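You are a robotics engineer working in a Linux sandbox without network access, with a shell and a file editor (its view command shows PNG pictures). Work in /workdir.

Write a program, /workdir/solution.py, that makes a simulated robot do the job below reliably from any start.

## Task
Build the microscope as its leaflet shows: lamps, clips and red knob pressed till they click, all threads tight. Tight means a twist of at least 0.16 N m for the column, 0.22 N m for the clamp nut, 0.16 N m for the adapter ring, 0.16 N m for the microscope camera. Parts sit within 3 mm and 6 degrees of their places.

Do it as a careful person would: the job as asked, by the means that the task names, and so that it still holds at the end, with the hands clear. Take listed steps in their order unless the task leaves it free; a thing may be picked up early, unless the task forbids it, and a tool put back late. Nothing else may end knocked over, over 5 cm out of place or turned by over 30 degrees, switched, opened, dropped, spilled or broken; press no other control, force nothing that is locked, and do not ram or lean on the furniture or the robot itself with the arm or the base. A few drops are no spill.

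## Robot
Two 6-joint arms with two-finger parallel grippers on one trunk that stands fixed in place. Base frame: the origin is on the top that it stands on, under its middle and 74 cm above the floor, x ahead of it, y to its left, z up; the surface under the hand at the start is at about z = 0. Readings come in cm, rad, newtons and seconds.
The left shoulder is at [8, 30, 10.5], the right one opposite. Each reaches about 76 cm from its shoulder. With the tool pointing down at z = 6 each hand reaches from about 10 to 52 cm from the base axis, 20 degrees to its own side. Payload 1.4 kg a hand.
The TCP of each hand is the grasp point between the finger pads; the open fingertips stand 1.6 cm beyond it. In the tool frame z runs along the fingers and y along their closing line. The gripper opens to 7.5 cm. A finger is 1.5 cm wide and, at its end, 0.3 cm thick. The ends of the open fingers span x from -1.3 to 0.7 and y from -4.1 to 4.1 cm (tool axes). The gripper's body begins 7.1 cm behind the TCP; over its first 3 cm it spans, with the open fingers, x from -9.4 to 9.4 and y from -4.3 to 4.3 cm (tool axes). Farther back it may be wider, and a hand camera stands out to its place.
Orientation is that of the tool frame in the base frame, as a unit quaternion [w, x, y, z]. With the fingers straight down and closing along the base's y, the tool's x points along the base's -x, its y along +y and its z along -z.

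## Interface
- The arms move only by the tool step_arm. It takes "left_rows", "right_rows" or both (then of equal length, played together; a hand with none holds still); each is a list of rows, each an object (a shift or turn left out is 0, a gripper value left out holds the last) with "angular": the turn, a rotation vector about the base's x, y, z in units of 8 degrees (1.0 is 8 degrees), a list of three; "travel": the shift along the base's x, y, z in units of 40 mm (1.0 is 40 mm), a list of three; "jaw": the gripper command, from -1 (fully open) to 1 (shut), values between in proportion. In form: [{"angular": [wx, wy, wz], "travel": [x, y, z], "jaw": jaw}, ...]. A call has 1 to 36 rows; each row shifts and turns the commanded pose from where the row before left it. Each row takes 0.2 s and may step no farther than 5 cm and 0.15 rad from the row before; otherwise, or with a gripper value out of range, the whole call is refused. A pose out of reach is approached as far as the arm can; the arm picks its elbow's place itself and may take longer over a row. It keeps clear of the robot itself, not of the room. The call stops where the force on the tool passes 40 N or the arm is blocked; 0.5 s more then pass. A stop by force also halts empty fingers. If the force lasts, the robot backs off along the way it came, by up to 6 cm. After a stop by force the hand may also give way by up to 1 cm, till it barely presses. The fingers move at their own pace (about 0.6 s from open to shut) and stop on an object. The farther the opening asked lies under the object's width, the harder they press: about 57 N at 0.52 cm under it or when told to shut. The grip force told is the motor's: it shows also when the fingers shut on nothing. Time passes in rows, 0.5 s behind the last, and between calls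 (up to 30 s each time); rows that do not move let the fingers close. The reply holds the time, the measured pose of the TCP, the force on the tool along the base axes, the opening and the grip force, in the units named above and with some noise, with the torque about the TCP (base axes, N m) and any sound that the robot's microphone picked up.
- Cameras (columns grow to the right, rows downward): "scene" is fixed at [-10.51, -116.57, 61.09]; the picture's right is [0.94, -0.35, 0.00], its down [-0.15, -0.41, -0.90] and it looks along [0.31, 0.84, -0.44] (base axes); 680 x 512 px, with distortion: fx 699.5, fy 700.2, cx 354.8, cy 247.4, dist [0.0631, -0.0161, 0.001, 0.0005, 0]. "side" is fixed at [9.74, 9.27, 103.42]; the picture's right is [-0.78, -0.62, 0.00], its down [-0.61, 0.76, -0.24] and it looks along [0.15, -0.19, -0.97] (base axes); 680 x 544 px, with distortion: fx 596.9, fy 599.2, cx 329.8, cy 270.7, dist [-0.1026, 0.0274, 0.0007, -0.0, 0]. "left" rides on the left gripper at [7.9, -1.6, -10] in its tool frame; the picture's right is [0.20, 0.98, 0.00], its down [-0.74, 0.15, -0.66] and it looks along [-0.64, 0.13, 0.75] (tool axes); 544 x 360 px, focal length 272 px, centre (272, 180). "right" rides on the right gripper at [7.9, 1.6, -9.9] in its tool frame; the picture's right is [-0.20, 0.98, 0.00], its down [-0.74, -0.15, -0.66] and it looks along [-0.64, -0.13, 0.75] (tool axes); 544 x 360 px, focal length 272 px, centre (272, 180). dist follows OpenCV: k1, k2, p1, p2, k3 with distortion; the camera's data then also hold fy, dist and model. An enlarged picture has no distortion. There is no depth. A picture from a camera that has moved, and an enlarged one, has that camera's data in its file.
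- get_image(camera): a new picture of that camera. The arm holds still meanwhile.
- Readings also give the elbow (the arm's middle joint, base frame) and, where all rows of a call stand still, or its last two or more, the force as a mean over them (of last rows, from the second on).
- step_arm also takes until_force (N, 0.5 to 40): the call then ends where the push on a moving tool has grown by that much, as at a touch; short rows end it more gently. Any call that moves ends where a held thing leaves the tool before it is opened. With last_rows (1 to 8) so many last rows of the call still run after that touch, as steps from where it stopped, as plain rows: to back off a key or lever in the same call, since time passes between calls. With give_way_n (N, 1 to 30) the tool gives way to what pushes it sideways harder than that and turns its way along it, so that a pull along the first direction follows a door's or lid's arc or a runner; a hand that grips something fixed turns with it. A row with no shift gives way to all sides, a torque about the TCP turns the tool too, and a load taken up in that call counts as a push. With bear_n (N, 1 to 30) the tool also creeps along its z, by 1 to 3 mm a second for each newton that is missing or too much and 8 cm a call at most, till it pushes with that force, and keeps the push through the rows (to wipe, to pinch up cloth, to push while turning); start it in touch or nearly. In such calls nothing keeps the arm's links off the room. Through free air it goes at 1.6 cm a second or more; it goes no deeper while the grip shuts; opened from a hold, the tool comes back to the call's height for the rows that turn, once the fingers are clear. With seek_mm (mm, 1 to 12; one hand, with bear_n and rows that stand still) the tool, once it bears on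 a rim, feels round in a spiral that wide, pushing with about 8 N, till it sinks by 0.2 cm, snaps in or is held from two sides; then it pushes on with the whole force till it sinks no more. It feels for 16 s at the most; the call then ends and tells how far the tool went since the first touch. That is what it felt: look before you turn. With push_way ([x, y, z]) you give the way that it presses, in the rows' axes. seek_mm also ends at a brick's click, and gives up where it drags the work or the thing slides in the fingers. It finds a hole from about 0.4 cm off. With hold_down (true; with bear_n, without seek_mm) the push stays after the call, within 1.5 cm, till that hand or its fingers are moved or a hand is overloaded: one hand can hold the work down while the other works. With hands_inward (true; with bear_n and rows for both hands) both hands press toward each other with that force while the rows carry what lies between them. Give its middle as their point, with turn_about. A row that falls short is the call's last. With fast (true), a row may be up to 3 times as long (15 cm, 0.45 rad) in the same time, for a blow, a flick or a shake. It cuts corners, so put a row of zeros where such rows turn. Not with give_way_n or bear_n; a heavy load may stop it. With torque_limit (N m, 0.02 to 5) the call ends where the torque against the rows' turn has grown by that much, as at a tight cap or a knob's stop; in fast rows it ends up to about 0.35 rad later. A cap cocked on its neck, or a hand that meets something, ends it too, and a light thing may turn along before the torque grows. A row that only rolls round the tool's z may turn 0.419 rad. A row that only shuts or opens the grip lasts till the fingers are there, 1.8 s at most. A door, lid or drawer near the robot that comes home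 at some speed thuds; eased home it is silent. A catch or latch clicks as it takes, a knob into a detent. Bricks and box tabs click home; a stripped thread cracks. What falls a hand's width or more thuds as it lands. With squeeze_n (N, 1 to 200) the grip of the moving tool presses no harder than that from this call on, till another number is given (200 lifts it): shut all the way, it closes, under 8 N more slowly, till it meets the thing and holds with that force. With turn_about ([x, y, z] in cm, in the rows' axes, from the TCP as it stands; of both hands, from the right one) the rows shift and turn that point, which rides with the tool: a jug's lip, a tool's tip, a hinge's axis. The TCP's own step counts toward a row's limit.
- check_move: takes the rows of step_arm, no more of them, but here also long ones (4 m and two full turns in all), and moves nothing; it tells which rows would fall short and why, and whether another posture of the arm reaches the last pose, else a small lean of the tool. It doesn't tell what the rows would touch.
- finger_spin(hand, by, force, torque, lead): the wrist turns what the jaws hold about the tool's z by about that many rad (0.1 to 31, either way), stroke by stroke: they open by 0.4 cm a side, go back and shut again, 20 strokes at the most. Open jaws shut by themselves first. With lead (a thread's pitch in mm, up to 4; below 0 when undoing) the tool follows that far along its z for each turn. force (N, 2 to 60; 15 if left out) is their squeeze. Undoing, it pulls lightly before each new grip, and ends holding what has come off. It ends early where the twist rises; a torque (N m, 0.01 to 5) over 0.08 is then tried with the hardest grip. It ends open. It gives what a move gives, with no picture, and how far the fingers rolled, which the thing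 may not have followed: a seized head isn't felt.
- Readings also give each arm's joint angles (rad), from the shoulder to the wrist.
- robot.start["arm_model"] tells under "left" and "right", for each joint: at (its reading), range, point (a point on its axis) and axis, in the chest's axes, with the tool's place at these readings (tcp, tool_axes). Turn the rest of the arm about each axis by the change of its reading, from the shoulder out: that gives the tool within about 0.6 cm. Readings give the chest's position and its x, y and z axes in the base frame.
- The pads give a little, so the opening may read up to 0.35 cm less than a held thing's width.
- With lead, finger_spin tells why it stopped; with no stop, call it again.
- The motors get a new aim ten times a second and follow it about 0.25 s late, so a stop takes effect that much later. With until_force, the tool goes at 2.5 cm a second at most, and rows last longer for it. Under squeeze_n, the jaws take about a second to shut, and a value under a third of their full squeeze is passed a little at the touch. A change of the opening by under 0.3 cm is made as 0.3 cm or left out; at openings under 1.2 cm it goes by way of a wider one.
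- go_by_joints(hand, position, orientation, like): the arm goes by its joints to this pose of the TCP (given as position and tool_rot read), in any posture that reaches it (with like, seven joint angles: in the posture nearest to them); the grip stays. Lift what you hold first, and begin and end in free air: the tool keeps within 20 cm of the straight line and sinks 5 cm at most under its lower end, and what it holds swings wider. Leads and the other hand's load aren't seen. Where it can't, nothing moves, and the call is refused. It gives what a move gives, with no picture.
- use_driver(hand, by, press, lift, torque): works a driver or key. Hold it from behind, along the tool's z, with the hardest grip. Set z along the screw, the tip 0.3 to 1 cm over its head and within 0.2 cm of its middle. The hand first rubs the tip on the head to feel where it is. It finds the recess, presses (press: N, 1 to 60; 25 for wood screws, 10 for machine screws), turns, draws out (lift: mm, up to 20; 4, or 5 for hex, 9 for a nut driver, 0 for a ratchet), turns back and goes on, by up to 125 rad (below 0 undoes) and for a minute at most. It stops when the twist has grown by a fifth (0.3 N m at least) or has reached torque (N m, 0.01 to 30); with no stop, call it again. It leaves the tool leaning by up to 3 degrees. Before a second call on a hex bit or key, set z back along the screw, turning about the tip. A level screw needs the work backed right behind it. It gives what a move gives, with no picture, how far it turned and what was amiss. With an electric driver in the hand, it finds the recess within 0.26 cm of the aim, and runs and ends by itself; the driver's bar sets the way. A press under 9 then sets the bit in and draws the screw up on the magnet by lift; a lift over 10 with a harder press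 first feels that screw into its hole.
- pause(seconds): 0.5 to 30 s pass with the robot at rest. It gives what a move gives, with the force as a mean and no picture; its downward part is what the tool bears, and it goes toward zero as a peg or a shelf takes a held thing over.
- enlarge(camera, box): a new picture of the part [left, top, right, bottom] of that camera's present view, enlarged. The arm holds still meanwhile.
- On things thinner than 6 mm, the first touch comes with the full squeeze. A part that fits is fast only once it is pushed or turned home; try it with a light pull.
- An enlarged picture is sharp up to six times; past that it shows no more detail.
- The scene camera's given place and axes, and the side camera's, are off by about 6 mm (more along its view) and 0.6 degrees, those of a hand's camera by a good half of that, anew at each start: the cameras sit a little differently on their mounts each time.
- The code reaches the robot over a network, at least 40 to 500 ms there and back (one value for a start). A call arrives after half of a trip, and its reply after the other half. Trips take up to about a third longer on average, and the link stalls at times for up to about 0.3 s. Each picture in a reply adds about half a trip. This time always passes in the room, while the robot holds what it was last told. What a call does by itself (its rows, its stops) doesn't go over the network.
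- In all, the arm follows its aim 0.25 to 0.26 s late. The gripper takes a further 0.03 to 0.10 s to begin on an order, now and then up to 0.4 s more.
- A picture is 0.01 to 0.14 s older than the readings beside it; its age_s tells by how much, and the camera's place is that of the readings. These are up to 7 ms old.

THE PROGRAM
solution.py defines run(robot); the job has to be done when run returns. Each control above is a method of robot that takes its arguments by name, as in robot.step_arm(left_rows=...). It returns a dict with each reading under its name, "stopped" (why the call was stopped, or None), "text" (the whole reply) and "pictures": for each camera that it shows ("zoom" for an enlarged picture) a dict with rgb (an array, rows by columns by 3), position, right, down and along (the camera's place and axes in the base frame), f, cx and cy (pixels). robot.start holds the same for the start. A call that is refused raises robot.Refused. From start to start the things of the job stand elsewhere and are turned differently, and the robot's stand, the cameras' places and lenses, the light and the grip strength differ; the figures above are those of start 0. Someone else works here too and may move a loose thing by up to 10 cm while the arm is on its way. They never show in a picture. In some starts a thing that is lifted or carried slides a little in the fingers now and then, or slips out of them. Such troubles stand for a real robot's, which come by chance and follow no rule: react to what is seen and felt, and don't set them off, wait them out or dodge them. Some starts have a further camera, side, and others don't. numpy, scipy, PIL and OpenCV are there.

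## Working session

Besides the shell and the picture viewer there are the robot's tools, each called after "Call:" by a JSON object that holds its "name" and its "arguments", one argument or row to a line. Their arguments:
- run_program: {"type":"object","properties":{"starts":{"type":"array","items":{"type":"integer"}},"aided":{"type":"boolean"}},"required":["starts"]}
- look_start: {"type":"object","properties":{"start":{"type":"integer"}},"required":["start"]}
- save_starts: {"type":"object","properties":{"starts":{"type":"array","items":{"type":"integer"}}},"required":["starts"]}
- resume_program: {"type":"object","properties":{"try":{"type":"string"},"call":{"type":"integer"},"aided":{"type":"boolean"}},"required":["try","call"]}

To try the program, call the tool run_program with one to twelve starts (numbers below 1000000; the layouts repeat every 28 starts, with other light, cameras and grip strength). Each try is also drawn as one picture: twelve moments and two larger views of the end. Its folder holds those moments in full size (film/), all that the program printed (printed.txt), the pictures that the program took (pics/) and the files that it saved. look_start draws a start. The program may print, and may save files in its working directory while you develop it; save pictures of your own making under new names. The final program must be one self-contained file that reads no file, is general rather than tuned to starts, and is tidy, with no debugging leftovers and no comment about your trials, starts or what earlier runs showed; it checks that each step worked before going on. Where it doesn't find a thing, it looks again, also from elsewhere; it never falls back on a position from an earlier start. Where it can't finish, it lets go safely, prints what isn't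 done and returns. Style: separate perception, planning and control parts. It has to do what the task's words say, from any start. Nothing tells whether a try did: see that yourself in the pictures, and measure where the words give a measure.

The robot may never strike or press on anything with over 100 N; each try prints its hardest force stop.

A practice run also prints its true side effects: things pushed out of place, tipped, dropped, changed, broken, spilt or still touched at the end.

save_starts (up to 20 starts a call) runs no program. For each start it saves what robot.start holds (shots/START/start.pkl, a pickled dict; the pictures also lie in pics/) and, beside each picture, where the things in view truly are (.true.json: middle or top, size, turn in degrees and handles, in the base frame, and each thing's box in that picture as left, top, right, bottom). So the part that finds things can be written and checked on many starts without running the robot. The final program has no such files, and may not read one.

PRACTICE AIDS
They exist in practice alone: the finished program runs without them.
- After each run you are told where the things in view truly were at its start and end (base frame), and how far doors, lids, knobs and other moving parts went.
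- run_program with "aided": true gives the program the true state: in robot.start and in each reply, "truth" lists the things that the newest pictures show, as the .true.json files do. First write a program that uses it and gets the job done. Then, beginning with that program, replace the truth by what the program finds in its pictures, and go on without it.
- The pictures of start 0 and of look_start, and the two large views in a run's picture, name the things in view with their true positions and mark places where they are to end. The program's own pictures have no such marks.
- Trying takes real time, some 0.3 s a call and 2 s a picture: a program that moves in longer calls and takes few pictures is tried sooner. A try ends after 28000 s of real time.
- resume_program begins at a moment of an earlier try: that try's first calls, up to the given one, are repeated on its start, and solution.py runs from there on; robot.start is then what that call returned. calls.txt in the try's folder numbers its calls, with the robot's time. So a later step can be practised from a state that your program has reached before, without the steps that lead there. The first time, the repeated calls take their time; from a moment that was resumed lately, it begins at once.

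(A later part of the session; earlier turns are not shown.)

```bash
cd /workdir && cat src/c_kit.py src/e_belief.py
```

```text
from b_solids import *

# =====================================================================================
# The kit.  Each part's origin is where its main axis meets its seat; z is up, and
# seen from the front of the microscope x points right and y away.
# =====================================================================================

COLUMN_AT, STAGE_AT, KNOB_AT = (0.0, 7.5), (0.0, -2.5), (5.8, -8.5)
CLIPS_AT, LAMPS_AT = ((-2.2, 1.8), (2.2, 1.8)), ((-5.8, 4.2), (5.8, 4.2))
TRAY_LAMPS, TRAY_CLIPS = ((-7.25, 2.25), (-2.5, 2.25)), ((2.5, 3.25), (7.0, 3.25))
TRAY_WASHER, TRAY_PLATE, TRAY_MONITOR, TRAY_COLUMN = (-6.2, -5.4), (2.0, -7.0), (3.0, 8.4), (-7.15, 8.1)
ARMS, ARM_LENGTH = ("lamp bracket", "focus arm", "screen bracket"), 10.0

SHAPES = {
    "base": Shape(
        slab((-8, 8), (-11, 11), (0.48, 2.0), 1.49, WHITE, 0.18),
        tube(3.05, 3.57, (2.0, 2.3), SLATE, STAGE_AT, 0.14),
        rod(1.7, (2.0, 2.58), STEEL, COLUMN_AT, 0.05), rod(0.48, (2.58, 4.05), STEEL, COLUMN_AT, 0.1),
        rod(0.8, (2.0, 2.28), STEEL, KNOB_AT), rod(0.3, (2.28, 3.32), STEEL, KNOB_AT, 0.12),
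        *[tube(0.32, 0.8, (2.0, 3.19), BLACK, at, 0.12) for at in LAMPS_AT],
        *[tube(0.22, 0.6, (2.0, 2.87), STEEL, at, 0.1) for at in CLIPS_AT]),
    "tray": Shape(
        slab((-9.5, 9.5), (-10, 10), (0, 0.6), 0.3, WOOD),
        *[tube(0.35, 0.8, (0.6, 1.9), WOOD, at) for at in TRAY_LAMPS],
        *[tube(0.25, 0.59, (0.6, 1.6), WOOD, at) for at in TRAY_CLIPS],
        rod(1.05, (0.6, 1.5), WOOD, TRAY_WASHER), rod(2.1, (0.6, 1.5), WOOD, TRAY_PLATE)),
    "knob": Shape(rod(1.11, (0, 1.67), RED, bevel=0.14)),
    "plate": Shape(rod(2.99, (0, 0.56), BLACK)),
    "clip": Shape(
        rod(0.58, (0, 1.24), STEEL, bevel=0.1), rod(0.2, (-0.7, 0), STEEL),
        Hull([(x, y, z + dz) for x in (-0.36, 0.36) for y, z in ((-0.4, 0.17), (-4.19, -0.12)) for dz in (-0.01, 0)],
             STEEL)),
    "lamp": Shape(
        rod(0.74, (0, 2.4), BLACK, bevel=0.14), rod(0.3, (-1.0, 0), BRASS), rod(0.26, (2.4, 4.61), BLACK),
        wire((0, 0, 4.61), (0, -0.3, 5.02), 0.26, BLACK), wire((0, -0.3, 5.02), (0, -1.0, 5.31), 0.26, BLACK),
        Lathe([(0, 0), (0.45, 0), (0.74, 0.29), (0.74, 1.98), (0.6, 1.98), (0, 1.98)], BLACK, (0, -1.0, 5.31),
              rot(EX * 120 * DEG), paint={4: WHITE})),
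    "column": Shape(Lathe([(0, 0), (1.41, 0), (1.41, 4.97), (1.0, 4.97), (1.0, 17.98), (0.7, 18.28), (0.38, 18.28),
                           (0.38, 19.86), (0.3, 19.98), (0, 19.98)], STEEL)),
    "collar": Shape(tube(1.05, 1.78, (0, 1.18), BLUE)),
    "lamp bracket": Shape(
        tube(1.04, 1.7, (0, 1.96), SLATE), box((-1.0, 1.0), (-6.8, -1.4), (0, 1.12), SLATE),
        Lathe([(2.28, 0), (3.3, 0), (3.3, 0.95), (3.0, 0.95), (2.86, 0.78), (2.86, 0.28), (2.28, 0.28), (2.28, 0)],
              SLATE, (0, -ARM_LENGTH, 0))),
    "spacer": Shape(tube(1.04, 1.5, (0, 4.47), BLACK)),
    "ring light": Shape(Lathe([(1.5, 0), (2.8, 0), (2.8, 2.19), (2.5, 2.19), (2.1, 2.19), (1.8, 2.19), (1.5, 1.88),
                               (1.5, 0)], WHITE, paint={3: BLACK})),
    "focus arm": Shape(
        tube(1.04, 1.8, (0, 3.96), WHITE), box((-1.48, 1.48), (-7.75, -1.55), (0, 2.93), WHITE),
        tube(1.94, 2.6, (0, 2.96), WHITE, (0, -ARM_LENGTH), 0.17),
        *[Lathe([(0, 1.48), (1.31, 1.48), (1.31, 2.65), (1.16, 2.8), (0, 2.8)], BLACK, (0, -4.5, 1.48),
                rot(EY * s * np.pi / 2)) for s in (-1, 1)]),
    "screen bracket": Shape(
        tube(1.04, 1.7, (0, 1.56), BLACK), box((1.3, 15.43), (-1.15, 1.15), (0, 0.66), BLACK),
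        *[box((3.5, 15.43), y, (0.66, 1.76), BLACK) for y in ((-1.15, -0.74), (0.74, 1.15))],
        *[box(x, (-1.15, 1.15), (0.66, 1.76), BLACK) for x in ((3.5, 3.92), (15.02, 15.43))]),
    "washer": Shape(tube(0.45, 1.5, (0, 0.28), BRASS)),
    "nut": Shape(Lathe([(0, 0), (1.19, 0), (1.19, 0.8), (1.8, 0.8), (1.8, 2.08), (1.6, 2.28), (0, 2.28)], BLACK)),
    "lens": Shape(Lathe([(0, 0), (1.5, 0), (1.5, 1.0), (1.9, 1.42), (1.9, 1.86), (1.9, 2.08), (1.9, 5.97), (2.2, 5.97),
                         (2.2, 6.48), (1.71, 6.48), (1.71, 8.89), (1.21, 8.89), (1.21, 9.34), (1.09, 9.46),
                         (0.9, 9.46), (0, 9.46)], BLACK,
                        paint={4: BRASS, 6: STEEL, 7: STEEL, 8: STEEL, 11: STEEL, 12: STEEL, 13: STEEL})),
    "adapter": Shape(Lathe([(0, 0), (1.78, 0), (1.78, 1.78), (1.2, 1.78), (1.2, 2.23), (1.09, 2.35), (0.88, 2.35),
                            (0, 2.35)], PEWTER, paint={6: SOOT})),
    "camera": Shape(
        rod(1.69, (0, 0.79), BLACK), pebble(2.39, (0.79, 4.19), 0.3, BLUE),
        *[box((-1.87, 1.87), (y - 0.1, y + 0.1), (4.15, 4.21), BLACK) for y in 0.6 * np.arange(-2.5, 3)]),
    "monitor": Shape(box((-5.45, 5.45), (-0.7, 0.7), (0, 7.15), STEEL),
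                     box((-4.98, 4.98), (-0.72, -0.7), (1.75, 6.75), BLACK)),
}


# How the parts on the tray stand on it, and how the others lie on the table: yaw and its range either way.
ON_TRAY = {
    "plate": upright(*TRAY_PLATE, 1.5), "washer": upright(*TRAY_WASHER, 1.5), "column": upright(*TRAY_COLUMN, 0.6),
    "monitor": upright(*TRAY_MONITOR, 0.8),
    **{f"lamp {i + 1}": upright(*at, 1.9) for i, at in enumerate(TRAY_LAMPS)},
    **{f"clip {i + 1}": upright(*at, 1.6) for i, at in enumerate(TRAY_CLIPS)}}
ON_TABLE = {"base": (-90, 24), "tray": (-90, 24), "focus arm": (-90, 30), "lamp bracket": (-90, 30),
            "screen bracket": (-90, 36), "ring light": (0, 0), "lens": (0, 0), "camera": (0, 87), "collar": (0, 0),
            "knob": (0, 0), "spacer": (0, 0), "nut": (0, 0), "adapter": (0, 0)}


def kind(name):
    return name.rstrip(" 12")


def shape_of(name):
    return SHAPES[kind(name)]


@lru_cache(32)
def is_round(name):
    return all(isinstance(s, Lathe) and np.allclose(s.frame, np.eye(4)) for s in shape_of(name).solids)


def height_of(name):
    return shape_of(name).skin(1.0)[:, 2].max()


@lru_cache(32)
def has_no_top(name):
    """Whether a part is the same upside down."""
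    skin = shape_of(name).skin(0.3) * (1, 1, -1) + EZ * height_of(name)
    return is_round(name) and np.abs(shape_of(name).solids[0].distance(skin)).max() < 0.01


def shows_yaw(name):
    return not is_round(name)


def laid_out(name):
    """The poses in which a thing may stand at the start."""
    middle, wide = ON_TABLE[name]
    return [[upright(0, 0, 0, yaw * DEG) for yaw in np.arange(middle - wide, middle + wide + 1, 6)]]


def stable_sides(name):
    """The directions in a part that may point down when it lies on the table."""
    skin = shape_of(name).skin(0.3)
    hull, sides = ConvexHull(skin), []
    corners = skin[hull.vertices] - skin.mean(0)
    for normal in sorted(hull.equations[:, :3], key=lambda normal: (corners @ normal).max()):
        down = unit((np.hypot(*normal[:2]), 0, normal[2])) if is_round(name) else normal
        rocked = [frame_along((0, 0, 0), down)[:3, :3] @ unit((np.cos(a), np.sin(a), 4)) for a in np.arange(12) * 30 * DEG]
        if all(down @ side < 0.9 for side in sides) and (corners @ np.transpose(rocked)).max(0).min() > 0.995 * (corners @ down).max():
            sides.append(down)
    return sorted([side for side in sides if side[2] < 0.99 or not has_no_top(name)], key=lambda side: side[2])


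def any_way(name):
    """The poses in which a thing may lie: for each side that it can rest on, its turns about the vertical."""
    skin = shape_of(name).skin(0.3)
    poses = []
    for down in [-EZ] if name in ("base", "tray") else stable_sides(name):
        turn = Rotation.align_vectors([-EZ], [down])[0].as_matrix()
        rest = pose(-EZ * (skin @ turn[2]).min() * (name != "base"), turn)
        yaws = [0] if is_round(name) and abs(down[2]) > 0.99 else np.arange(0, 360, 6) * DEG
        poses.append([upright(0, 0, 0, yaw) @ rest for yaw in yaws])
    return poses


# =====================================================================================
# The robot's own shape.  Hand parts are in the tool frame.
# =====================================================================================

OPEN = 7.5
FINGER_TIP = [(0.61, 0, 1.44), (0.61, 0.29, 1.44), (-0.57, 0, 1.44), (-0.57, 0.29, 1.44)]
FINGER_WAIST = [(0.5, 0.04, -0.84), (0.5, 0.73, -0.84), (-2.53, 0.04, -0.84), (-2.53, 0.45, -0.84)]
FINGER_ROOT = [(0.71, 0.38, -5.7), (0.71, 2.49, -5.7), (-7.17, 0.44, -5.7), (-7.17, 1.68, -5.7)]
CAMERA_MOUNT = {
    "left": pose((7.896, -1.64, -10.035), Rotation.from_matrix(np.transpose(
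        [(0.203, 0.9792, 0), (-0.7385, 0.1531, -0.6566), (-0.643, 0.1332, 0.7542)])).as_matrix()),
    "right": pose((7.901, 1.629, -9.914), Rotation.from_matrix(np.transpose(
        [(-0.2027, 0.9792, 0), (-0.7385, -0.1529, -0.6567), (-0.6431, -0.1331, 0.7542)])).as_matrix())}
LINK_RADIUS = 3.6
MAST = Shape(rod(5.0, (0, 8), BLACK), rod(2.8, (8, 60), BLACK))


def camera_stalk(hand):
    return np.array([(-1.6, -0.5 * SIDE[hand], -13.0), (8.9, -1.8 * SIDE[hand], -11.1)])


@lru_cache(64)
def fingers_shape(opening):
    return Shape(*[Hull((np.array(corners) + (0, opening / 2, 0)) * (1, side, 1), BLACK) for side in (-1, 1)
                   for corners in (FINGER_TIP + FINGER_WAIST, FINGER_WAIST + FINGER_ROOT)])


@lru_cache(64)
def palm_shape(opening):
    half = max(4.7, opening / 2 + 2.6)
    return Shape(box((-9.4, 0.9), (-half, half), (-8.5, -5.3), BLACK), rod(2.9, (-19.5, -8.5), BLACK, (-4.4, 0)),
                 box((-9.4, -7.3), (-2, 2), (-11.5, -8.5), BLACK))


@lru_cache(2)
def camera_shape(hand):
    root, end = camera_stalk(hand)
    return Shape(wire(root, end, 0.7, BLACK), wire(end - (1.5, 0, 0), end + (1.5, 0, 0), 1.8, BLACK))


@lru_cache(8)
def link_shape(length):
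    return Shape(rod(LINK_RADIUS, (-3, length + 3), BLACK))


def skeleton(hand, q):
    """The tool's pose, and points along the arm: foot, shoulder, elbow, wrist, knuckle and the end of its motor."""
    tool, points, axes = chain(hand, q)
    return tool, np.vstack([points[:5], points[4] + 6.2 * SIDE[hand] * axes[4]])


def link_things(hand, q):
    """The links of an arm as (shape, place) pairs."""
    points = skeleton(hand, q)[1]
    return [(link_shape(round(np.linalg.norm(b - a))), frame_along(a, b)) for a, b in zip(points, points[1:])]
from d_sight import *

# =====================================================================================
# Perception, part 2: one Kalman filter over the arms' errors and the places of things.
# =====================================================================================


def spread(shift, turn, about=(0, 0, 0)):
    """Covariance of a twist about a point, from standard deviations (cm, degrees), each one number or three."""
    root = carry(pose(about)) * np.r_[np.broadcast_to(shift, 3), np.broadcast_to(turn, 3) * DEG]
    return root @ root.T


class ArmError:
    """True joint angles less read ones: offsets, sag under weight, play, and a rest that drifts with posture."""

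    DRIFT = np.array([0.05, 0.05, 0.05, 0.08, 0.08, 0.08]) * DEG
    DOUBT = np.r_[np.array([1.2, 1.5, 1.5, 2.0, 2.0, 2.0, 0.1, 0.15, 0.5, 0.5, 0.1, 0.05, 0.05]) * DEG, DRIFT]
    FREE_JOINTS = [0, 4, 5]

    def __init__(self, hand):
        self.hand, self.q, self.side_of_play = hand, None, np.zeros(6)
        self.x = np.zeros(len(self.DOUBT))

    def terms(self, q):
        eye = np.eye(6)
        return np.c_[eye, np.diag(gravity_torques(self.hand, q))[:, 1:5],
                     np.diag(-self.side_of_play)[:, self.FREE_JOINTS], eye]

    def true_joints(self, q=None):
        q = self.q if q is None else q
        return q + self.terms(q) @ self.x

    def read_joints(self, true):
        q = true - self.terms(true) @ self.x
        return true - self.terms(q) @ self.x

    def slopes(self):
        _, points, axes = chain(self.hand, self.true_joints())
        return np.c_[np.cross(points, axes), axes].T @ self.terms(self.q)


class Belief:
    """Frames hang on each other, on the table (None) or on a wrist (the hand's name)."""

    def __init__(self):
        self.cov, self.slots = np.zeros((0, 0)), {}
        self.local, self.parent, self.lost = {}, {}, set()
        self.errors = {hand: ArmError(hand) for hand in SIDE}
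        self.opening = dict.fromkeys(SIDE, OPEN)
        for hand in SIDE:
            self.renew(hand, np.diag(ArmError.DOUBT ** 2))
            self.put(hand + " fingers", np.eye(4), spread(0.04, 0.1), hand)
            self.put(hand + " eye", CAMERA_MOUNT[hand], spread((0.19, 0.19, 0.42), 0.25), hand)
        for name in ON_TABLE:
            self.put(name, np.eye(4), spread(1, 1))
            self.forget(name)
        for name, local in ON_TRAY.items():
            self.put(name, local, spread((0.15, 0.15, 0.03), 2.5 if "lamp" in name else (0.5, 0.5, 2.5)), "tray")

    def renew(self, name, cov):
        if name not in self.slots:
            self.slots[name] = slice(len(self.cov), len(self.cov) + len(cov))
            self.cov = np.pad(self.cov, (0, len(cov)))
        slot = self.slots[name]
        self.cov[slot], self.cov[:, slot] = 0, 0
        self.cov[slot, slot] = cov

    def put(self, name, local, doubt, parent=None):
        """Set a frame afresh on its parent."""
        self.renew(name, doubt)
        self.local[name], self.parent[name] = local, parent
        self.lost.discard(name)

    def hang(self, name, parent):
        """Hang a frame on another parent where it is."""
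        change = self.slopes(name, parent)
        self.local[name], self.parent[name] = inv(self.place(parent)) @ self.place(name), parent
        slot = self.slots[name]
        self.cov[slot] = change @ self.cov
        self.cov[:, slot] = self.cov @ change.T

    def loosen(self, name, doubt):
        self.cov[self.slots[name], self.slots[name]] += doubt

    def forget(self, name):
        self.local[name], self.parent[name] = self.place(name), None
        self.lost.add(name)

    def knows(self, name):
        return self.root(name) not in self.lost

    def names(self):
        return [name for name in self.local if kind(name) in SHAPES and self.knows(name)]

    def riders(self, name):
        """The things that hang on a thing, also by way of others."""
        children = [child for child, parent in self.parent.items() if parent == name and kind(child) in SHAPES]
        return children + [rider for child in children for rider in self.riders(child)]

    def with_fittings(self, name):
        """The shape of a thing together with the low things on it."""
        fittings = [(shape_of(rider), self.local[rider]) for rider in self.riders(name) if self.parent[rider] == name]
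        return Shape(*shape_of(name).solids, *[solid.moved(local) for shape, local in fittings for solid in shape.solids
                                               if apply(local, shape.skin(1.0))[:, 2].max() < 7.8])

    def lineage(self, name):
        """A frame and all that it hangs on, down to a thing on the table or a hand."""
        return [name] if name in SIDE or self.parent[name] is None else [name, *self.lineage(self.parent[name])]

    def root(self, name):
        return self.lineage(name)[-1]

    def clashing(self, shape, place):
        """The known things that a shape would run into."""
        skin = apply(place, shape.skin(1.0))
        return [name for name in self.names() if shape_of(name).distance(self.place(name), skin, 0) < -0.25]

    def held(self, hand):
        return [name for name in self.names() if self.root(name) == hand]

    def things(self, leave_out=()):
        return [(shape_of(name), self.place(name)) for name in self.names() if name not in leave_out]

    def hand_things(self, hand, tool=None, opening=None):
        tool = self.place(hand + " fingers") if tool is None else tool
        opening = round(self.opening[hand] if opening is None else opening, 1)
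        return [(fingers_shape(opening), tool), (palm_shape(opening), tool)]

    def arm_things(self, hand, q=None, opening=None):
        q = self.errors[hand].true_joints() if q is None else q
        tool = chain(hand, q)[0]
        return [*self.hand_things(hand, tool, opening), (camera_shape(hand), tool), *link_things(hand, q)]

    def place(self, name):
        if name is None:
            return np.eye(4)
        if name in SIDE:
            return chain(name, self.errors[name].true_joints())[0]
        return self.place(self.parent[name]) @ self.local[name]

    def world_slopes(self, name):
        slopes = np.zeros((6, len(self.cov)))
        while name is not None and name not in SIDE:
            slopes[:, self.slots[name]] = carry(self.place(name))
            name = self.parent[name]
        if name is not None:
            slopes[:, self.slots[name]] = self.errors[name].slopes()
        return slopes

    def slopes(self, name, seen_from):
        """How the state moves a frame against another one, as a twist of the first."""
        return carry(inv(self.place(name))) @ (self.world_slopes(name) - self.world_slopes(seen_from))

    def doubt(self, name, seen_from):
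        slopes = self.slopes(name, seen_from)
        return slopes @ self.cov @ slopes.T

    def read_joints(self, hand, q):
        error = self.errors[hand]
        if error.q is not None and np.abs(q - error.q).max() < 0.0015:
            return
        if error.q is not None:
            error.side_of_play = np.clip(error.side_of_play + (q - error.q) / (0.15 * DEG), -1, 1)
            kept = np.exp(-np.abs(q - error.q) / 0.25 - np.abs(q - error.q).max() / 0.6)
            rows = np.arange(self.slots[hand].stop - 6, self.slots[hand].stop)
            error.x[-6:] *= kept
            self.cov[rows] *= kept[:, None]
            self.cov[:, rows] *= kept
            self.cov[rows, rows] += (1 - kept ** 2) * ArmError.DRIFT ** 2 + (q != error.q) * 0.0003 ** 2
        error.q = q

    def shift(self, x):
        for name, slot in self.slots.items():
            if name in SIDE:
                self.errors[name].x += x[slot]
            else:
                self.local[name] = self.local[name] @ twist(x[slot])

    def fuse(self, name, seen_from, relative, information, pull=np.zeros(6)):
        """Take in a measurement of a frame's place in another frame."""
        total = np.zeros(len(self.cov))
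        for _ in range(3):
            slopes = self.slopes(name, seen_from)
            miss = untwist(inv(self.place(name)) @ self.place(seen_from) @ relative) + slopes @ total
            gain = self.cov @ slopes.T @ np.linalg.inv(np.eye(6) + information @ slopes @ self.cov @ slopes.T)
            step = gain @ (information @ miss + pull) - total
            self.shift(step)
            total += step
        self.cov = self.cov - gain @ information @ slopes @ self.cov
        self.cov = (self.cov + self.cov.T) / 2
```

```bash
cd /workdir && cat src/g_plan.py; cat dev/devrun.py dev/probe.py dev/build.py; cat src/HEAD.txt
```

```text
from f_find import *

# =====================================================================================
# Planning, part 1: clearance, paths and viewpoints.  Joints and poses are the true ones.
# =====================================================================================

JOINT_LEVER = np.array([42.0, 42.0, 34.0, 22.0, 18.0, 10.0])
JOINT_MARGIN = 0.05
RANDOM = np.random.default_rng(0)


class Trouble(Exception):
    """A step that did not come off."""


class NoWay(Trouble):
    """A move that can't be planned."""


@lru_cache(1)
def keep_out():
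    """Points that fence off the robot's mast, the leaflets at the back and the bench to the left."""
    up, along = np.mgrid[0:30:0.9, -34:60:0.9].reshape(2, -1)
    leaflets = np.c_[np.where(along < 34, 51.0, 47.0) + 0.6 * up, along, up][(along < 15) | (along > 34)]
    others = Shape(box((13, 60), (37, 62), (0, 3.5), BLACK), box((50.5, 60), (14, 37), (0, 5), BLACK), *MAST.solids)
    return np.vstack([leaflets, others.skin(0.9)])


class Body:
    """Balls that stand for a hand and what it holds, bunched for a quick first test."""

    def __init__(self, points, radii):
        self.points, self.radii = points, np.broadcast_to(radii, len(points))
        self.bunch = np.unique(np.floor(points / 4), axis=0, return_inverse=True)[1].ravel()
        members = [self.bunch == i for i in range(self.bunch.max() + 1)]
        self.middles = np.array([points[m].mean(0) for m in members])
        self.reaches = np.array([(np.linalg.norm(points[m] - middle, axis=1) + self.radii[m]).max()
                                 for m, middle in zip(members, self.middles)])

    def holding(self, shape, place):
        skin = apply(place, shape.skin(0.5))
        return Body(np.vstack([self.points, skin]), np.r_[self.radii, np.full(len(skin), 0.05)])


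@lru_cache(64)
def hand_body(hand, opening):
    fingers = fingers_shape(opening)
    tips, roots = fingers.skin(0.4), fingers.skin(0.9)
    groups = [(tips[tips[:, 2] > -1.0], 0.03), (roots[roots[:, 2] <= -1.0], 0.15),
              (palm_shape(opening).skin(1.3), 0.3), (camera_shape(hand).skin(1.0), 0.2)]
    return Body(np.vstack([p for p, _ in groups]), np.concatenate([np.full(len(p), r) for p, r in groups]))


def segment_distance(points, a, b):
    s = np.clip((points - a) @ (b - a) / ((b - a) @ (b - a)), 0, 1)
    return np.linalg.norm(points - a - s[:, None] * (b - a), axis=1)


@lru_cache(2)
def hand_outline(hand):
    """Points on an open hand, and how much nearer than its fingers each may come to the robot's body."""
    groups = [(fingers_shape(OPEN).skin(1.6), 0.0), (palm_shape(OPEN).skin(2.0), 0.7), (camera_shape(hand).skin(1.6), 1.0)]
    return np.vstack([p for p, _ in groups]), np.concatenate([np.full(len(p), slack) for p, slack in groups])


def own_room(hand, q):
    """How far a hand is from the zones round its arm's foot, shoulder and upper arm that the robot refuses to enter."""
    if q[2] + 0.3 * q[3] < 2.3:
        return np.inf
    (tool, joints, _), (points, slack) = chain(hand, q), hand_outline(hand)
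    points = apply(tool, points)
    foot = np.linalg.norm(np.maximum(np.abs(points - joints[0]) - (3.2, 8.1, 5.7), 0), axis=1) - 1.8
    shoulder = np.linalg.norm(points - joints[0] - 10.1 * EZ, axis=1) - 7.4
    return (np.min([foot, shoulder, segment_distance(points, joints[1], joints[2]) - 4.5], axis=0) + slack).min()


class Room:
    """All that one arm has to keep clear of; on its ways it also keeps above some level."""

    def __init__(self, belief, hand, leave_out=(), extra=(), other_arm=True, swept=(), apart=1.5, level=0.0):
        self.belief, self.hand, self.level = belief, hand, level
        things = belief.things([*leave_out, *belief.held(hand)])
        points = [keep_out(), *[apply(place, shape.skin(0.3 if shape.reach < 11 else 0.4)) for shape, place in things],
                  *[apply(place, shape.skin(0.9)) for shape, place in extra]]
        self.trees = [(cKDTree(np.vstack(points), balanced_tree=False, compact_nodes=False), 0.0)]
        if other_arm:
            points = [apply(place, shape.skin(1.3)) for shape, place in [*belief.arm_things(OTHER[hand]), *swept]]
            self.trees.append((cKDTree(np.vstack(points), balanced_tree=False, compact_nodes=False), apart))

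    def body(self, opening=None):
        """The hand as it is now, with what it holds."""
        belief = self.belief
        body = hand_body(self.hand, round(belief.opening[self.hand] if opening is None else opening, 1))
        for name in belief.held(self.hand):
            body = body.holding(shape_of(name), inv(belief.place(self.hand)) @ belief.place(name))
        return body

    def reach(self, tool, margin=JOINT_MARGIN):
        """Joints for a tool pose, or None where the arm doesn't get there with some joint travel to spare."""
        q = joints_for(self.hand, tool)
        if joint_room(q) < 0:
            return None
        read = self.belief.errors[self.hand].read_joints(q)
        return q if joint_room(read) > margin and own_room(self.hand, read) > 0 else None

    def clearance(self, q, body, limit=3.0):
        tool, joints = skeleton(self.hand, q)
        middles, points = apply(tool, body.middles), apply(tool, body.points)
        own = np.minimum(segment_distance(middles, joints[0], joints[1]) - 4.6,
                         segment_distance(middles, joints[1], joints[2]) - 3.8) - 0.6 * body.reaches
        links = np.vstack([np.linspace(joints[1], joints[2], 8)[2:], np.linspace(joints[2], joints[3], 9)[1:],
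                           np.linspace(joints[4], joints[5], 3)])
        lens = apply(tool, camera_stalk(self.hand)[1:])
        least = min(limit, own.min(), own_room(self.hand, q) + 0.8, segment_distance(lens, joints[2], joints[3])[0] - 4.6,
                    (points[:, 2] - body.radii).min() + 0.15, links[:, 2].min() - LINK_RADIUS)
        for tree, apart in self.trees:
            def distances(spots, radii):
                return tree.query(spots, distance_upper_bound=max(least + apart, 0) + np.max(radii))[0] - radii - apart

            near = (distances(middles, body.reaches) < least)[body.bunch]
            least = min(least, distances(links, LINK_RADIUS).min())
            if near.any():
                least = min(least, distances(points[near], body.radii[near]).min())
        return least

    def headroom(self, q, body):
        return apply(chain(self.hand, q)[0], body.points)[:, 2].min() - self.level if self.level else 99.0

    def hides(self, eye, spot):
        """Whether something stands between an eye and the surroundings of a spot."""
        return self.trees[0][0].query(np.linspace(eye, spot + 3 * unit(eye - spot), 12), distance_upper_bound=1)[0].min() < 0.9

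    def sweep(self, a, b, body):
        """How far any point of the hand goes, about, between two postures."""
        corners = body.middles[thinned(len(body.middles), 12)]
        tracks = np.array([apply(chain(self.hand, q)[0], corners) for q in np.linspace(a, b, 3)])
        return np.linalg.norm(np.diff(tracks, axis=0), axis=2).sum(0).max() * 1.1 + 1e-3

    def path(self, start, goal, body, rounds=3):
        """Postures from start to goal between which the arm can go straight by its joints."""
        for wanted, count in ((2.2, 120), (1.6, 250), (1.0, 500))[:rounds]:
            route = Route(self, body, start, goal, wanted).search(count)
            if route:
                return route
        raise NoWay(f"no free path for the {self.hand} arm")


class Route:
    """A search from both ends for a way that keeps a wanted clearance, less only where the ends force it to."""

    def __init__(self, room, body, start, goal, wanted):
        self.room, self.body, self.start, self.goal, self.wanted = room, body, start, goal, wanted
        self.ends = [(q, room.clearance(q, body) - 0.15, room.headroom(q, body) - 1.0) for q in (start, goal)]

    def spare(self, q):
        need = min(self.wanted, *[clear + 0.08 * effort(q, end) for end, clear, _ in self.ends])
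        height = min(self.wanted, *[head + 0.1 * self.wanted * effort(q, end) for end, _, head in self.ends])
        return min(self.room.clearance(q, self.body, self.wanted + 2.5) - need, self.room.headroom(q, self.body) - height)

    def advance(self, a, b):
        """b if the arm gets there from a, or else a posture on the way there."""
        length, s, safe = self.room.sweep(a, b, self.body), 0.0, 0.0
        while s < 1:
            spare = self.spare(a + s * (b - a))
            if spare < 0:
                return a + 0.7 * safe * (b - a)
            s, safe = s + (spare + 0.25 * self.wanted) / length, s
        return b

    def waypoints(self, count):
        """Postures to route through: the ends raised or drawn back, and random ones round the direct way."""
        tools = [chain(self.room.hand, q)[0] for q in (self.start, self.goal)]
        found = [self.room.reach(shifted(tool, far * (-tool[:3, 2] if back else EZ)))
                 for far in (2.5, 6) for back in (False, True) for tool in tools]
        for _ in range(count):
            s, wide = np.clip(RANDOM.uniform(-0.3, 1.3), 0, 1), RANDOM.uniform(0.1, 1.3)
            aside = wide * RANDOM.normal((0, -0.25, -0.1, -0.1, 0, 0), (0.2, 0.3, 0.3, 0.3, 0.25, 0.3))
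            found.append(np.clip(self.start + s * (self.goal - self.start) + aside, JOINT_LOW + 0.12, JOINT_HIGH - 0.12))
        return (q for q in found if joint_room(q) > 0 and knuckle_out(self.room.hand, q) > 7 and self.spare(q) > 0.2)

    def search(self, count):
        if self.advance(self.start, self.goal) is self.goal:
            return [self.start, self.goal]
        trees = [[self.start]], [[self.goal]]
        for target in self.waypoints(count):
            branches = []
            for tree in trees:
                branch = min(tree, key=lambda way: effort(way[-1], target))
                branches.append(branch + [self.advance(branch[-1], target)])
                if effort(*branches[-1][-2:]) > 1:
                    tree.append(branches[-1])
            if all(branch[-1] is target for branch in branches):
                return self.shortened(branches[0] + branches[1][-2::-1])
        return None

    def shortened(self, way):
        for _ in range(12):
            i = 0
            while i < len(way) - 2:
                j = next(j for j in range(len(way) - 1, i, -1) if j == i + 1 or self.advance(way[i], way[j]) is way[j])
                way, i = way[:i + 1] + way[j:], i + 1
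            if len(way) > 2:
                k = RANDOM.integers(1, len(way) - 1)
                nearer = way[k] + 0.3 * (way[k - 1] + RANDOM.uniform() * (way[k + 1] - way[k - 1]) - way[k])
                if self.advance(way[k - 1], nearer) is nearer and self.advance(nearer, way[k + 1]) is way[k + 1]:
                    way = way[:k] + [nearer] + way[k + 1:]
        return way


def knuckle_out(hand, q):
    _, joints, axes = chain(hand, q)
    return (joints[4] - joints[0]) @ np.cross(axes[1], EZ)


def effort(a, b):
    return np.linalg.norm((a - b) * JOINT_LEVER)


def viewpoints(room, points, distance, dislike, things=()):
    """Unlike postures from which a hand's camera sees some points, the best first.

    dislike rates the directions from the points to the eye."""
    belief, hand, target = room.belief, room.hand, np.mean(points, axis=0)
    now, mount, body = belief.errors[hand].true_joints(), belief.local[hand + " eye"], room.body()
    options = []
    for heading in np.arange(0, 360, 15) * DEG:
        for lean in np.arange(-50, 71, 10) * DEG:
            turn = tool_turn(heading, lean)
            for column in (0, -0.55, 0.55):
                ray = unit((column, -0.3, 1))
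                way = -turn @ mount[:3, :3] @ ray
                rating = dislike(way)
                for far in (0.85, 1, 1.2, 1.5, 1.9) if rating < 9 else ():
                    q = joints_for(hand, pose(target - turn @ apply(mount, ray * far * distance), turn))
                    if joint_room(q) > 0.12:
                        options.append((rating + 2 * abs(far - 1) + abs(column) + effort(q, now) / 60, q))
    ready, given = [], []
    for cost, q in sorted(options, key=lambda option: option[0]) + [(np.inf, None)]:
        while ready and ready[0][0] <= cost:
            best = ready.pop(0)[1]
            if all(effort(best, old) > 22 for old in given):
                given.append(best)
                yield best
        if q is not None and knuckle_out(hand, q) > 8 and min(room.clearance(q, body), room.headroom(q, body)) > 2.0:
            hidden = 1 - share_seen(apply(chain(hand, q)[0], mount[:3, 3]), np.array(points), things)
            ready = sorted(ready + [(cost + 4 * hidden, q)], key=lambda option: option[0])
"""dev only: logging, overlays, checkpoints"""
import sys,os,time,pickle,traceback; sys.path[:0]=['/workdir/dev','/workdir/src']
from rec import Rec
from m_build import *
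np.set_printoptions(suppress=True,precision=2,linewidth=200)
class D: pass
def log(*w):
    D.f.write(f'{D.rec.n-1+D.n0} '+' '.join('%.2f'%x if isinstance(x,float) else str(x) for x in w)+'\n'); D.f.flush()
def overlay(eyes,view,name,fit):
    view.dev=getattr(view,'dev',[]); sh=shape_of(name)
    o=Outline(view,sh,fit.place,eyes.belief.things([name]),300) if fit.count else None
    if o is not None and len(o.points):
        px=view.project(apply(fit.place,o.points)); D.rec.note(n=view.n,name=name,camera=view.camera,place=fit.place,share=fit.share,tools={h:(eyes.belief.place(h+" fingers"),eyes.belief.opening[h]) for h in SIDE},px=px.astype(np.float32),ok=np.abs(o.match(px,2*fit.tolerance))<fit.tolerance)
def start(robot,n0=0):
    D.rec=Rec(robot); D.f=open('log.txt','w'); D.t0=time.time(); D.n0=n0
    for m in list(sys.modules.values()):
        if getattr(m,'__file__',None) and '/workdir/src/' in m.__file__: m.log=log; m.checkpoint=keep
    om,ov=Eyes.measure,Eyes.view
    def view(s,*a):
        v=ov(s,*a); v.n=D.rec.n-1; return v
    def measure(s,v,name,*a,**k):
        f=om(s,v,name,*a,**k)
        if f.count: log('   fit',v.hand[0],name,f.count,'%.2f/%.1f'%(f.share,f.surprise),'' if f.sound else 'BAD'); overlay(s,v,name,f)
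        return f
    Eyes.view,Eyes.measure=view,measure
    return D.rec
def save(b,tag,**kw):
    pickle.dump(dict(belief=b.belief,weights={h:a.weight for h,a in b.arms.items()},arms={h:(a.aim,a.trim) for h,a in b.arms.items()},attrs={k:v for k,v in vars(b).items() if k not in('robot','belief','eyes','arms') and not callable(v)},call=D.rec.n-1+D.n0,**kw),open(f'state_{tag}.pkl','wb')); log('SAVED',tag,'wall %d cpu %d'%(time.time()-D.t0,time.process_time()))
def keep(b,tag):
    save(b,tag if tag!='trouble' else 'trouble%d'%(D.rec.n-1+D.n0))
    D.bad=getattr(D,'bad',0)+1 if tag=='trouble' else 0
    if D.bad>3 or time.time()-D.t0>getattr(D,'limit',7200): raise RuntimeError('cut off')
def resume(robot,run,tag,call=None):
    """belief from a checkpoint; robot.start is the reply of that call"""
    import glob
    d=sorted(glob.glob('/workdir/runs/'+(run.replace('.','_start') if '.' in run else run+'*')))[-1]
    S=pickle.load(open(f'{d}/state_{tag}.pkl','rb')); S['call']=call or S['call']; open('n0','w').write(str(S['call']))
    S['belief'].lost=getattr(S['belief'],'lost',set()); S['attrs'].setdefault('sought',{})
    robot=start(robot,S['call']); b=Builder(robot,S['belief'])
    for k,v in S.get('attrs',{}).items(): setattr(b,k,v)
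    for h,(aim,trim) in S.get('arms',{}).items(): b.arms[h].aim,b.arms[h].trim=aim,trim
    for h,w in S.get('weights',{}).items(): b.arms[h].weight=w
    if b.load:
        l=b.load; old=l.grip; l.part=PARTS[l.name]; l.grip=l.planned.grip=min(l.part.grips,key=lambda g:abs(g.width-old.width)+abs(g.tip-old.tip)+np.abs(np.subtract(g.at,old.at)).sum())
    return robot,b,b.belief,S
def heard(r): return [l for l in r['text'].split('\n') if not l.startswith(('left_','right_','time','chest','left joints','right joints','stops so'))]
def guard(b,f):
    try: f()
    except Exception as e:
        save(b,'crash'); tb=traceback.extract_tb(e.__traceback__); print('CRASH',D.rec.n-1+D.n0,repr(e),[f'{os.path.basename(t.filename)[:1]}:{t.name}:{t.lineno}' for t in tb[1:]])
def replay_aims(b,run,call):
    """bring the arms' aims from the checkpoint that `run` began with up to its call `call`"""
    import glob; from rec import load
    d=sorted(glob.glob('/workdir/runs/'+(run.replace('.','_start') if '.' in run else run+'*')))[-1]; n0=int(open(d+'/n0').read()); open('n0','w').write(str(call)); D.n0=call
    for n,name,kw,r in load(d):
        if name!='step_arm' or n+n0>call: continue
        for h,a in b.arms.items():
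            for w in kw.get(h+'_rows',[]): a.aim=pose(a.aim[:3,3]+4*np.array(w.get('travel',[0,0,0])),rot(np.array(w.get('angular',[0,0,0]))*8*DEG)@a.aim[:3,:3])
            if r['stopped'] and h+'_rows' in kw: a.aim=chain(h,np.delete(r[h+'_joint angles'],2))[0]
import sys; sys.path.insert(0,'/workdir/dev')
from devrun import *
def run(robot):
    b=Builder(start(robot)); guard(b,b.build)
"""python dev/build.py [OUT]: join src/*.py into one file without the logging"""
import ast,glob,re,sys
out=[]
for f in sorted(glob.glob('/workdir/src/[a-z]_*.py')):
    s=open(f).read(); L=s.split('\n'); drop=set()
    for n in ast.walk(ast.parse(s)):
        kill=(isinstance(n,ast.Expr) and isinstance(n.value,ast.Call) and getattr(n.value.func,'id','') in('log','checkpoint')
              or isinstance(n,ast.FunctionDef) and n.name in('log','checkpoint')
              or isinstance(n,ast.Assign) and getattr(n.targets[0],'id','')=='SHOW'
              or isinstance(n,ast.ImportFrom) and re.match('[a-z]_',n.module))
        if kill: drop|=set(range(n.lineno-1,n.end_lineno))
    out.append('\n'.join(l for i,l in enumerate(L) if i not in drop).strip('\n'))
head=open('/workdir/src/HEAD.txt').read().strip('\n')
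s=re.sub(r'\n{4,}','\n\n\n',head+'\n\n'+'\n\n\n'.join(out)+'\n')
s=s.replace('def __init__(self, robot, belief=None):','def __init__(self, robot):').replace('super().__init__(robot, belief)','super().__init__(robot)').replace('belief or Belief()','Belief()')
ast.parse(s); assert 'SHOW' not in s and not re.search(r'(?<![.\w])log\(',s)
open(sys.argv[1] if len(sys.argv)>1 else '/workdir/solution.py','w').write(s); print(len(s.split('\n')),'lines')
"""Builds the microscope kit with two arms and the cameras on their hands.

Perception fits models of the parts to the edges in the pictures and keeps the places of all things, together with the
errors of the arms' readings, in one Kalman filter.  Planning picks holds, viewpoints and free paths from that belief.
Control leads the soft arms along them.  The job puts the parts home in the leaflet's order, checks each by sight,
sound or twist, and looks and tries again where a step has not come off."""
```

```bash
cd /workdir && cat solution.py; ls runs | tail -8; cat runs/051*/log.txt | grep -v fit | tail -30; cat src/b_solids.py | sed -n 150,236p
```

```text
import sys; sys.path.insert(0,'/workdir/dev')
from devrun import *
def run(robot):
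    robot,b,B,S=resume(robot,'046.14','plate',145)
    arm=b.arms['right']; arm.read(robot.start); arm.trim=np.zeros(6); arm.aim=arm.aim_for(arm.joints); q=arm.joints; T=arm.tool; last=0; base=B.place('base'); R=base[:3,:3]
    seat=seat_of(B,'clip 1')[:3,3]; P=apply(seat_of(B,'clip 1'),[(0,0,-0.6),(0,0,1.2),(0,-1.5,0)])
    def t(name,tool,push=16):
        arm.line(tool,push=push,rest=3,step=0.4); print(name,arm.force@R,(arm.tool-T)[:3,3]@R,rotvec(arm.tool@inv(T))@R/DEG,arm.clicks)
        if arm.clicks: raise SystemExit
    try:
        t('0',T)
        for k,ax in (('y',1),('x',0),('z',2)):
            for a in (3,6,-3,-6,0): t(k+str(a),turned(T,R[:,ax]*a*DEG,seat))
        for a in np.arange(6)*np.pi/3: t('w%.1f'%a,shifted(T,R@(0.6*np.array([np.cos(a),np.sin(a),0]))))
        t('up',shifted(T,0.4*EZ),0); t('0',T)
        t('hard',T,30); t('hard',T,38)
    except SystemExit: pass
046_start20
046_start21
046_start22
047_start15
048_start15
049_start14
050_start14
051_start14


def pebble(half, z, corner, colour):
    """A square box that is rounded all over."""
    arc, inner = np.linspace(0, np.pi / 2, 4), np.array([half, half, (z[1] - z[0]) / 2]) - corner
    ball = corner * np.array([(np.cos(a) * np.cos(b), np.sin(a) * np.cos(b), np.sin(b)) for a in arc for b in arc])
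    return Hull(np.vstack([(inner + ball) * signs + EZ * np.mean(z) for signs in product((-1, 1), repeat=3)]), colour)


def rod(radius, z, colour, at=(0, 0), bevel=0.0):
    top = [(radius, z[1] - bevel), (radius - bevel, z[1])] if bevel else [(radius, z[1])]
    return Lathe([(0, z[0]), (radius, z[0]), *top, (0, z[1])], colour, (*at, 0))


def tube(bore, radius, z, colour, at=(0, 0), bevel=0.0):
    top = [(bore + bevel, z[1]), (bore, z[1] - bevel)] if bevel else [(bore, z[1])]
    return Lathe([(bore, z[0]), (radius, z[0]), (radius, z[1]), *top, (bore, z[0])], colour, (*at, 0))


def wire(a, b, radius, colour):
    length, frame = np.linalg.norm(np.subtract(b, a)), frame_along(a, b)
    return Lathe([(0, 0), (radius, 0), (radius, length), (0, length)], colour, a, frame[:3, :3])


class Shape:
    """Solids that move together."""

    def __init__(self, *solids):
        self.solids = solids
        middles = np.array([s.middle for s in solids])
        reaches = np.array([s.reach for s in solids])[:, None]
        self.middle = ((middles - reaches).min(0) + (middles + reaches).max(0)) / 2
        self.reach = (np.linalg.norm(middles - self.middle, axis=1) + reaches[:, 0]).max()
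        self.skins = {}

    def skin(self, spacing=0.5):
        if spacing not in self.skins:
            points = np.vstack([apply(s.frame, s.skin(spacing)) for s in self.solids])
            self.skins[spacing] = points[np.unique(np.round(points / spacing * 2), axis=0, return_index=True)[1]]
        return self.skins[spacing]

    def distance(self, place, points, limit):
        """Least distance from the points; anything beyond the limit is told as the limit."""
        points = points[np.linalg.norm(points - apply(place, self.middle), axis=1) < self.reach + limit]
        points, least = apply(inv(place), points), limit
        for solid in self.solids if len(points) else ():
            near = points[np.linalg.norm(points - solid.middle, axis=1) < solid.reach + least]
            if len(near):
                least = min(least, solid.distance(apply(inv(solid.frame), near)).min())
        return least

    def edges(self, place, eye, spacing):
        points, tangents = [], []
        for solid in self.solids:
            p, t = solid.edges(apply(inv(place @ solid.frame), eye), spacing)
            points.append(apply(solid.frame, p))
            tangents.append(t @ solid.frame[:3, :3].T)
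        return np.vstack(points), np.vstack(tangents)


def cast(things, eye, rays):
    """Follow unit rays into (shape, place) pairs: length, index of the thing hit (or -1), lit colour."""
    length, which, colour = np.full(len(rays), np.inf), np.full(len(rays), -1), np.zeros((len(rays), 3))

    def toward(middle, reach, among):
        offset = middle - eye
        slack = offset @ offset - reach * reach
        return among if slack <= 0 else among[rays[among] @ offset > np.sqrt(slack)]

    for index, (shape, place) in enumerate(things):
        bundle = toward(apply(place, shape.middle), shape.reach, np.arange(len(rays)))
        for solid in shape.solids if len(bundle) else ():
            some = toward(apply(place, solid.middle), solid.reach, bundle)
            if len(some):
                frame = place @ solid.frame
                t, normal, paint = solid.hit(apply(inv(frame), eye), rays[some] @ frame[:3, :3])
                nearer = t < length[some]
                light = 0.62 + 0.38 * (normal[nearer] @ frame[2, :3])
                some = some[nearer]
                length[some], which[some], colour[some] = t[nearer], index, paint[nearer] * light[:, None]
    return length, which, colour


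def share_seen(eye, points, things):
    """The part of some points that no thing hides from an eye."""
    depth = np.linalg.norm(points - eye, axis=1)
    return (cast(things, eye, (points - eye) / depth[:, None])[0] > depth - 0.3).mean()
```

```bash
cd /workdir && grep -n "found \|TROUBLE\|mistaken" runs/04[3-6]*/log.txt | awk -F: '{split($3,a," "); if (a[1]>45) print}' | cut -c1-170 | head -90
```

```text
runs/045_start10/log.txt:203:57 found ring light [ 40.57 -22.23  -0.     0.01   0.01  -0.01]
runs/045_start10/log.txt:310:81 TROUBLE the lamp bracket is not to be found
runs/045_start10/log.txt:638:163 TROUBLE the lamp bracket is not to be found
runs/045_start10/log.txt:962:245 TROUBLE the lamp bracket is not to be found
runs/045_start10/log.txt:1290:327 TROUBLE the lamp bracket is not to be found
runs/045_start10/log.txt:1615:409 TROUBLE the lamp bracket is not to be found
runs/045_start10/log.txt:1808:461 found lamp bracket [ 35.94   6.67  -0.     0.    -0.01 -92.96]
runs/045_start10/log.txt:2292:749 TROUBLE the right hand was stopped: the arm can't take that pose from this posture
runs/045_start10/log.txt:2401:838 TROUBLE the left arm was stopped on its way: the arm would meet the robot's body
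runs/045_start10/log.txt:2674:957 TROUBLE no way to take the screen bracket
runs/045_start10/log.txt:2676:959 TROUBLE no way to take the screen bracket
runs/045_start10/log.txt:2678:961 TROUBLE no way to take the screen bracket
runs/045_start10/log.txt:2680:963 TROUBLE no way to take the screen bracket
runs/045_start10/log.txt:2682:965 TROUBLE no way to take the screen bracket
runs/045_start10/log.txt:2684:967 TROUBLE no way to take the screen bracket
runs/045_start10/log.txt:2686:969 TROUBLE no way to take the screen bracket
runs/045_start10/log.txt:2688:971 TROUBLE no way to take the screen bracket
runs/045_start5/log.txt:176:53 found adapter [23.17 29.91  0.    0.    0.02 -0.01]
runs/045_start5/log.txt:1200:602 TROUBLE the left arm was stopped on its way: stopped in row 5 (left hand): the held thing left the tool; the commanded pose is now the me
runs/045_start5/log.txt:1209:611 found screen bracket [ 44.94  19.42  -0.01   0.     0.06 -96.14]
runs/045_start5/log.txt:1271:653 TROUBLE the right hand was stopped: the arm would meet the robot's body
runs/045_start5/log.txt:2397:1002 TROUBLE the lamp bracket doesn't stay true
runs/045_start5/log.txt:2850:1127 TROUBLE the left hand was stopped: the arm would meet the robot's body
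runs/045_start5/log.txt:3060:1237 TROUBLE the left arm was stopped on its way: the arm would meet the robot's body
runs/045_start5/log.txt:3248:1362 TROUBLE the right hand was stopped: joint 4 at its end (1 is at the shoulder)
runs/045_start5/log.txt:3250:1365 TROUBLE the right hand was stopped: joint 4 at its end (1 is at the shoulder)
runs/045_start5/log.txt:3272:1380 TROUBLE no way to take the lens
runs/045_start5/log.txt:3353:1437 TROUBLE the lens is not where it should be
runs/045_start5/log.txt:3623:1521 TROUBLE the lens is not to be found
runs/045_start5/log.txt:3853:1588 TROUBLE the lens is not to be found
runs/045_start5/log.txt:4090:1655 TROUBLE the lens is not to be found
runs/045_start7/log.txt:1590:855 TROUBLE the left hand was stopped: the arm would meet the robot's body
runs/045_start7/log.txt:1785:963 TROUBLE the left hand was stopped: the arm would meet the robot's body
runs/045_start7/log.txt:2129:1133 TROUBLE no way to take the focus arm
runs/045_start7/log.txt:2197:1143 TROUBLE no way to take the focus arm
runs/045_start7/log.txt:2265:1153 TROUBLE no way to take the focus arm
runs/045_start7/log.txt:2333:1163 TROUBLE no way to take the focus arm
runs/045_start7/log.txt:2401:1173 TROUBLE no way to take the focus arm
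runs/045_start7/log.txt:2469:1183 TROUBLE no way to take the focus arm
runs/045_start7/log.txt:2537:1193 TROUBLE no way to take the focus arm
runs/045_start8/log.txt:179:50 found lamp bracket [ 32.17   8.81  -0.     0.01  -0.01 -93.83]
runs/045_start8/log.txt:1069:578 TROUBLE no hold in which the screen bracket can be put home
runs/045_start8/log.txt:1071:580 TROUBLE no hold in which the screen bracket can be put home
runs/045_start8/log.txt:1073:582 TROUBLE no hold in which the screen bracket can be put home
runs/045_start8/log.txt:1075:584 TROUBLE no hold in which the screen bracket can be put home
runs/045_start8/log.txt:1077:586 TROUBLE no hold in which the screen bracket can be put home
runs/045_start8/log.txt:1079:588 TROUBLE no hold in which the screen bracket can be put home
runs/045_start8/log.txt:1081:591 TROUBLE no hold in which the screen bracket can be put home
runs/045_start8/log.txt:1083:593 TROUBLE no hold in which the screen bracket can be put home
runs/045_start9/log.txt:650:379 TROUBLE the column doesn't get tight
runs/045_start9/log.txt:1132:645 TROUBLE the screen bracket is not where it should be
runs/045_start9/log.txt:1147:651 found screen bracket [ 36.48  21.51  -0.01   0.09   0.04 -91.72]
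runs/045_start9/log.txt:2178:1035 TROUBLE the focus arm doesn't stay true
runs/045_start9/log.txt:2418:1126 TROUBLE the base is not where it should be
runs/045_start9/log.txt:2453:1168 TROUBLE the base is not to be found
runs/045_start9/log.txt:2485:1203 TROUBLE the base is not to be found
runs/045_start9/log.txt:2487:1205 TROUBLE the left hand was stopped: joint 4 at its end (1 is at the shoulder)
runs/045_start9/log.txt:2489:1207 TROUBLE the left hand was stopped: joint 4 at its end (1 is at the shoulder)
runs/045_start9/log.txt:2491:1209 TROUBLE the left hand was stopped: joint 4 at its end (1 is at the shoulder)
runs/045_start9/log.txt:2493:1211 TROUBLE the left hand was stopped: joint 4 at its end (1 is at the shoulder)
runs/046_start12/log.txt:1362:774 TROUBLE the left hand was stopped: the arm can't take that pose from this posture
runs/046_start12/log.txt:2141:1145 TROUBLE no free path for the right arm
runs/046_start13/log.txt:71:48 found knob [32.38 15.22 -0.   -0.    0.   -0.  ]
runs/046_start13/log.txt:198:81 found adapter [27.02 23.36 -0.   -0.    0.04 -0.  ]
runs/046_start13/log.txt:850:441 TROUBLE the right arm was stopped on its way: stopped in row 8 (right hand): the held thing left the tool; the commanded pose is now the 
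runs/046_start13/log.txt:867:451 found lamp bracket [  41.04    2.25   -0.     -0.01   -0.02 -120.84]
runs/046_start14/log.txt:82:48 found adapter [24.75 23.27 -0.    0.    0.01  0.01]
runs/046_start14/log.txt:370:206 TROUBLE the clip 1 is not where it should be
runs/046_start14/log.txt:707:317 found clip 1 [ 53.86  39.57   0.72   0.85  12.07 171.2 ]
runs/046_start14/log.txt:708:317 TROUBLE no way to take the clip 1
runs/046_start14/log.txt:710:321 TROUBLE no way to take the clip 1
runs/046_start14/log.txt:712:325 TROUBLE no way to take the clip 1
runs/046_start15/log.txt:329:175 TROUBLE no way to take the lamp 1
runs/046_start15/log.txt:331:179 TROUBLE no way to take the lamp 1
runs/046_start15/log.txt:333:183 TROUBLE no way to take the lamp 1
runs/046_start15/log.txt:335:187 TROUBLE no way to take the lamp 1
runs/046_start16/log.txt:365:187 TROUBLE no way to take the lamp 1
runs/046_start16/log.txt:367:191 TROUBLE no way to take the lamp 1
runs/046_start16/log.txt:369:195 TROUBLE no way to take the lamp 1
runs/046_start16/log.txt:371:199 TROUBLE no way to take the lamp 1
runs/046_start17/log.txt:645:368 TROUBLE the lamp bracket is not where it should be
runs/046_start17/log.txt:703:381 found lamp bracket [ 27.1   11.35   0.    -0.11   0.06 -89.26]
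runs/046_start17/log.txt:1717:1048 TROUBLE the camera doesn't get tight
runs/046_start17/log.txt:2062:1168 TROUBLE the monitor is not where it should be
runs/046_start18/log.txt:605:367 TROUBLE the right arm was stopped on its way: stopped in row 5 (right hand): the held thing left the tool; the commanded pose is now the 
runs/046_start18/log.txt:621:377 found lamp bracket [ 35.24   8.46   0.     0.     0.07 -79.51]
runs/046_start18/log.txt:734:467 TROUBLE the right arm was stopped on its way: stopped in row 9 (right hand): the held thing left the tool; the commanded pose is now the 
runs/046_start18/log.txt:757:477 found ring light [ 35.92 -24.92  -0.     0.     0.07  -0.  ]
runs/046_start18/log.txt:1879:1067 TROUBLE the focus arm is not where it should be
runs/046_start20/log.txt:971:538 TROUBLE the spacer is not where it should be
```

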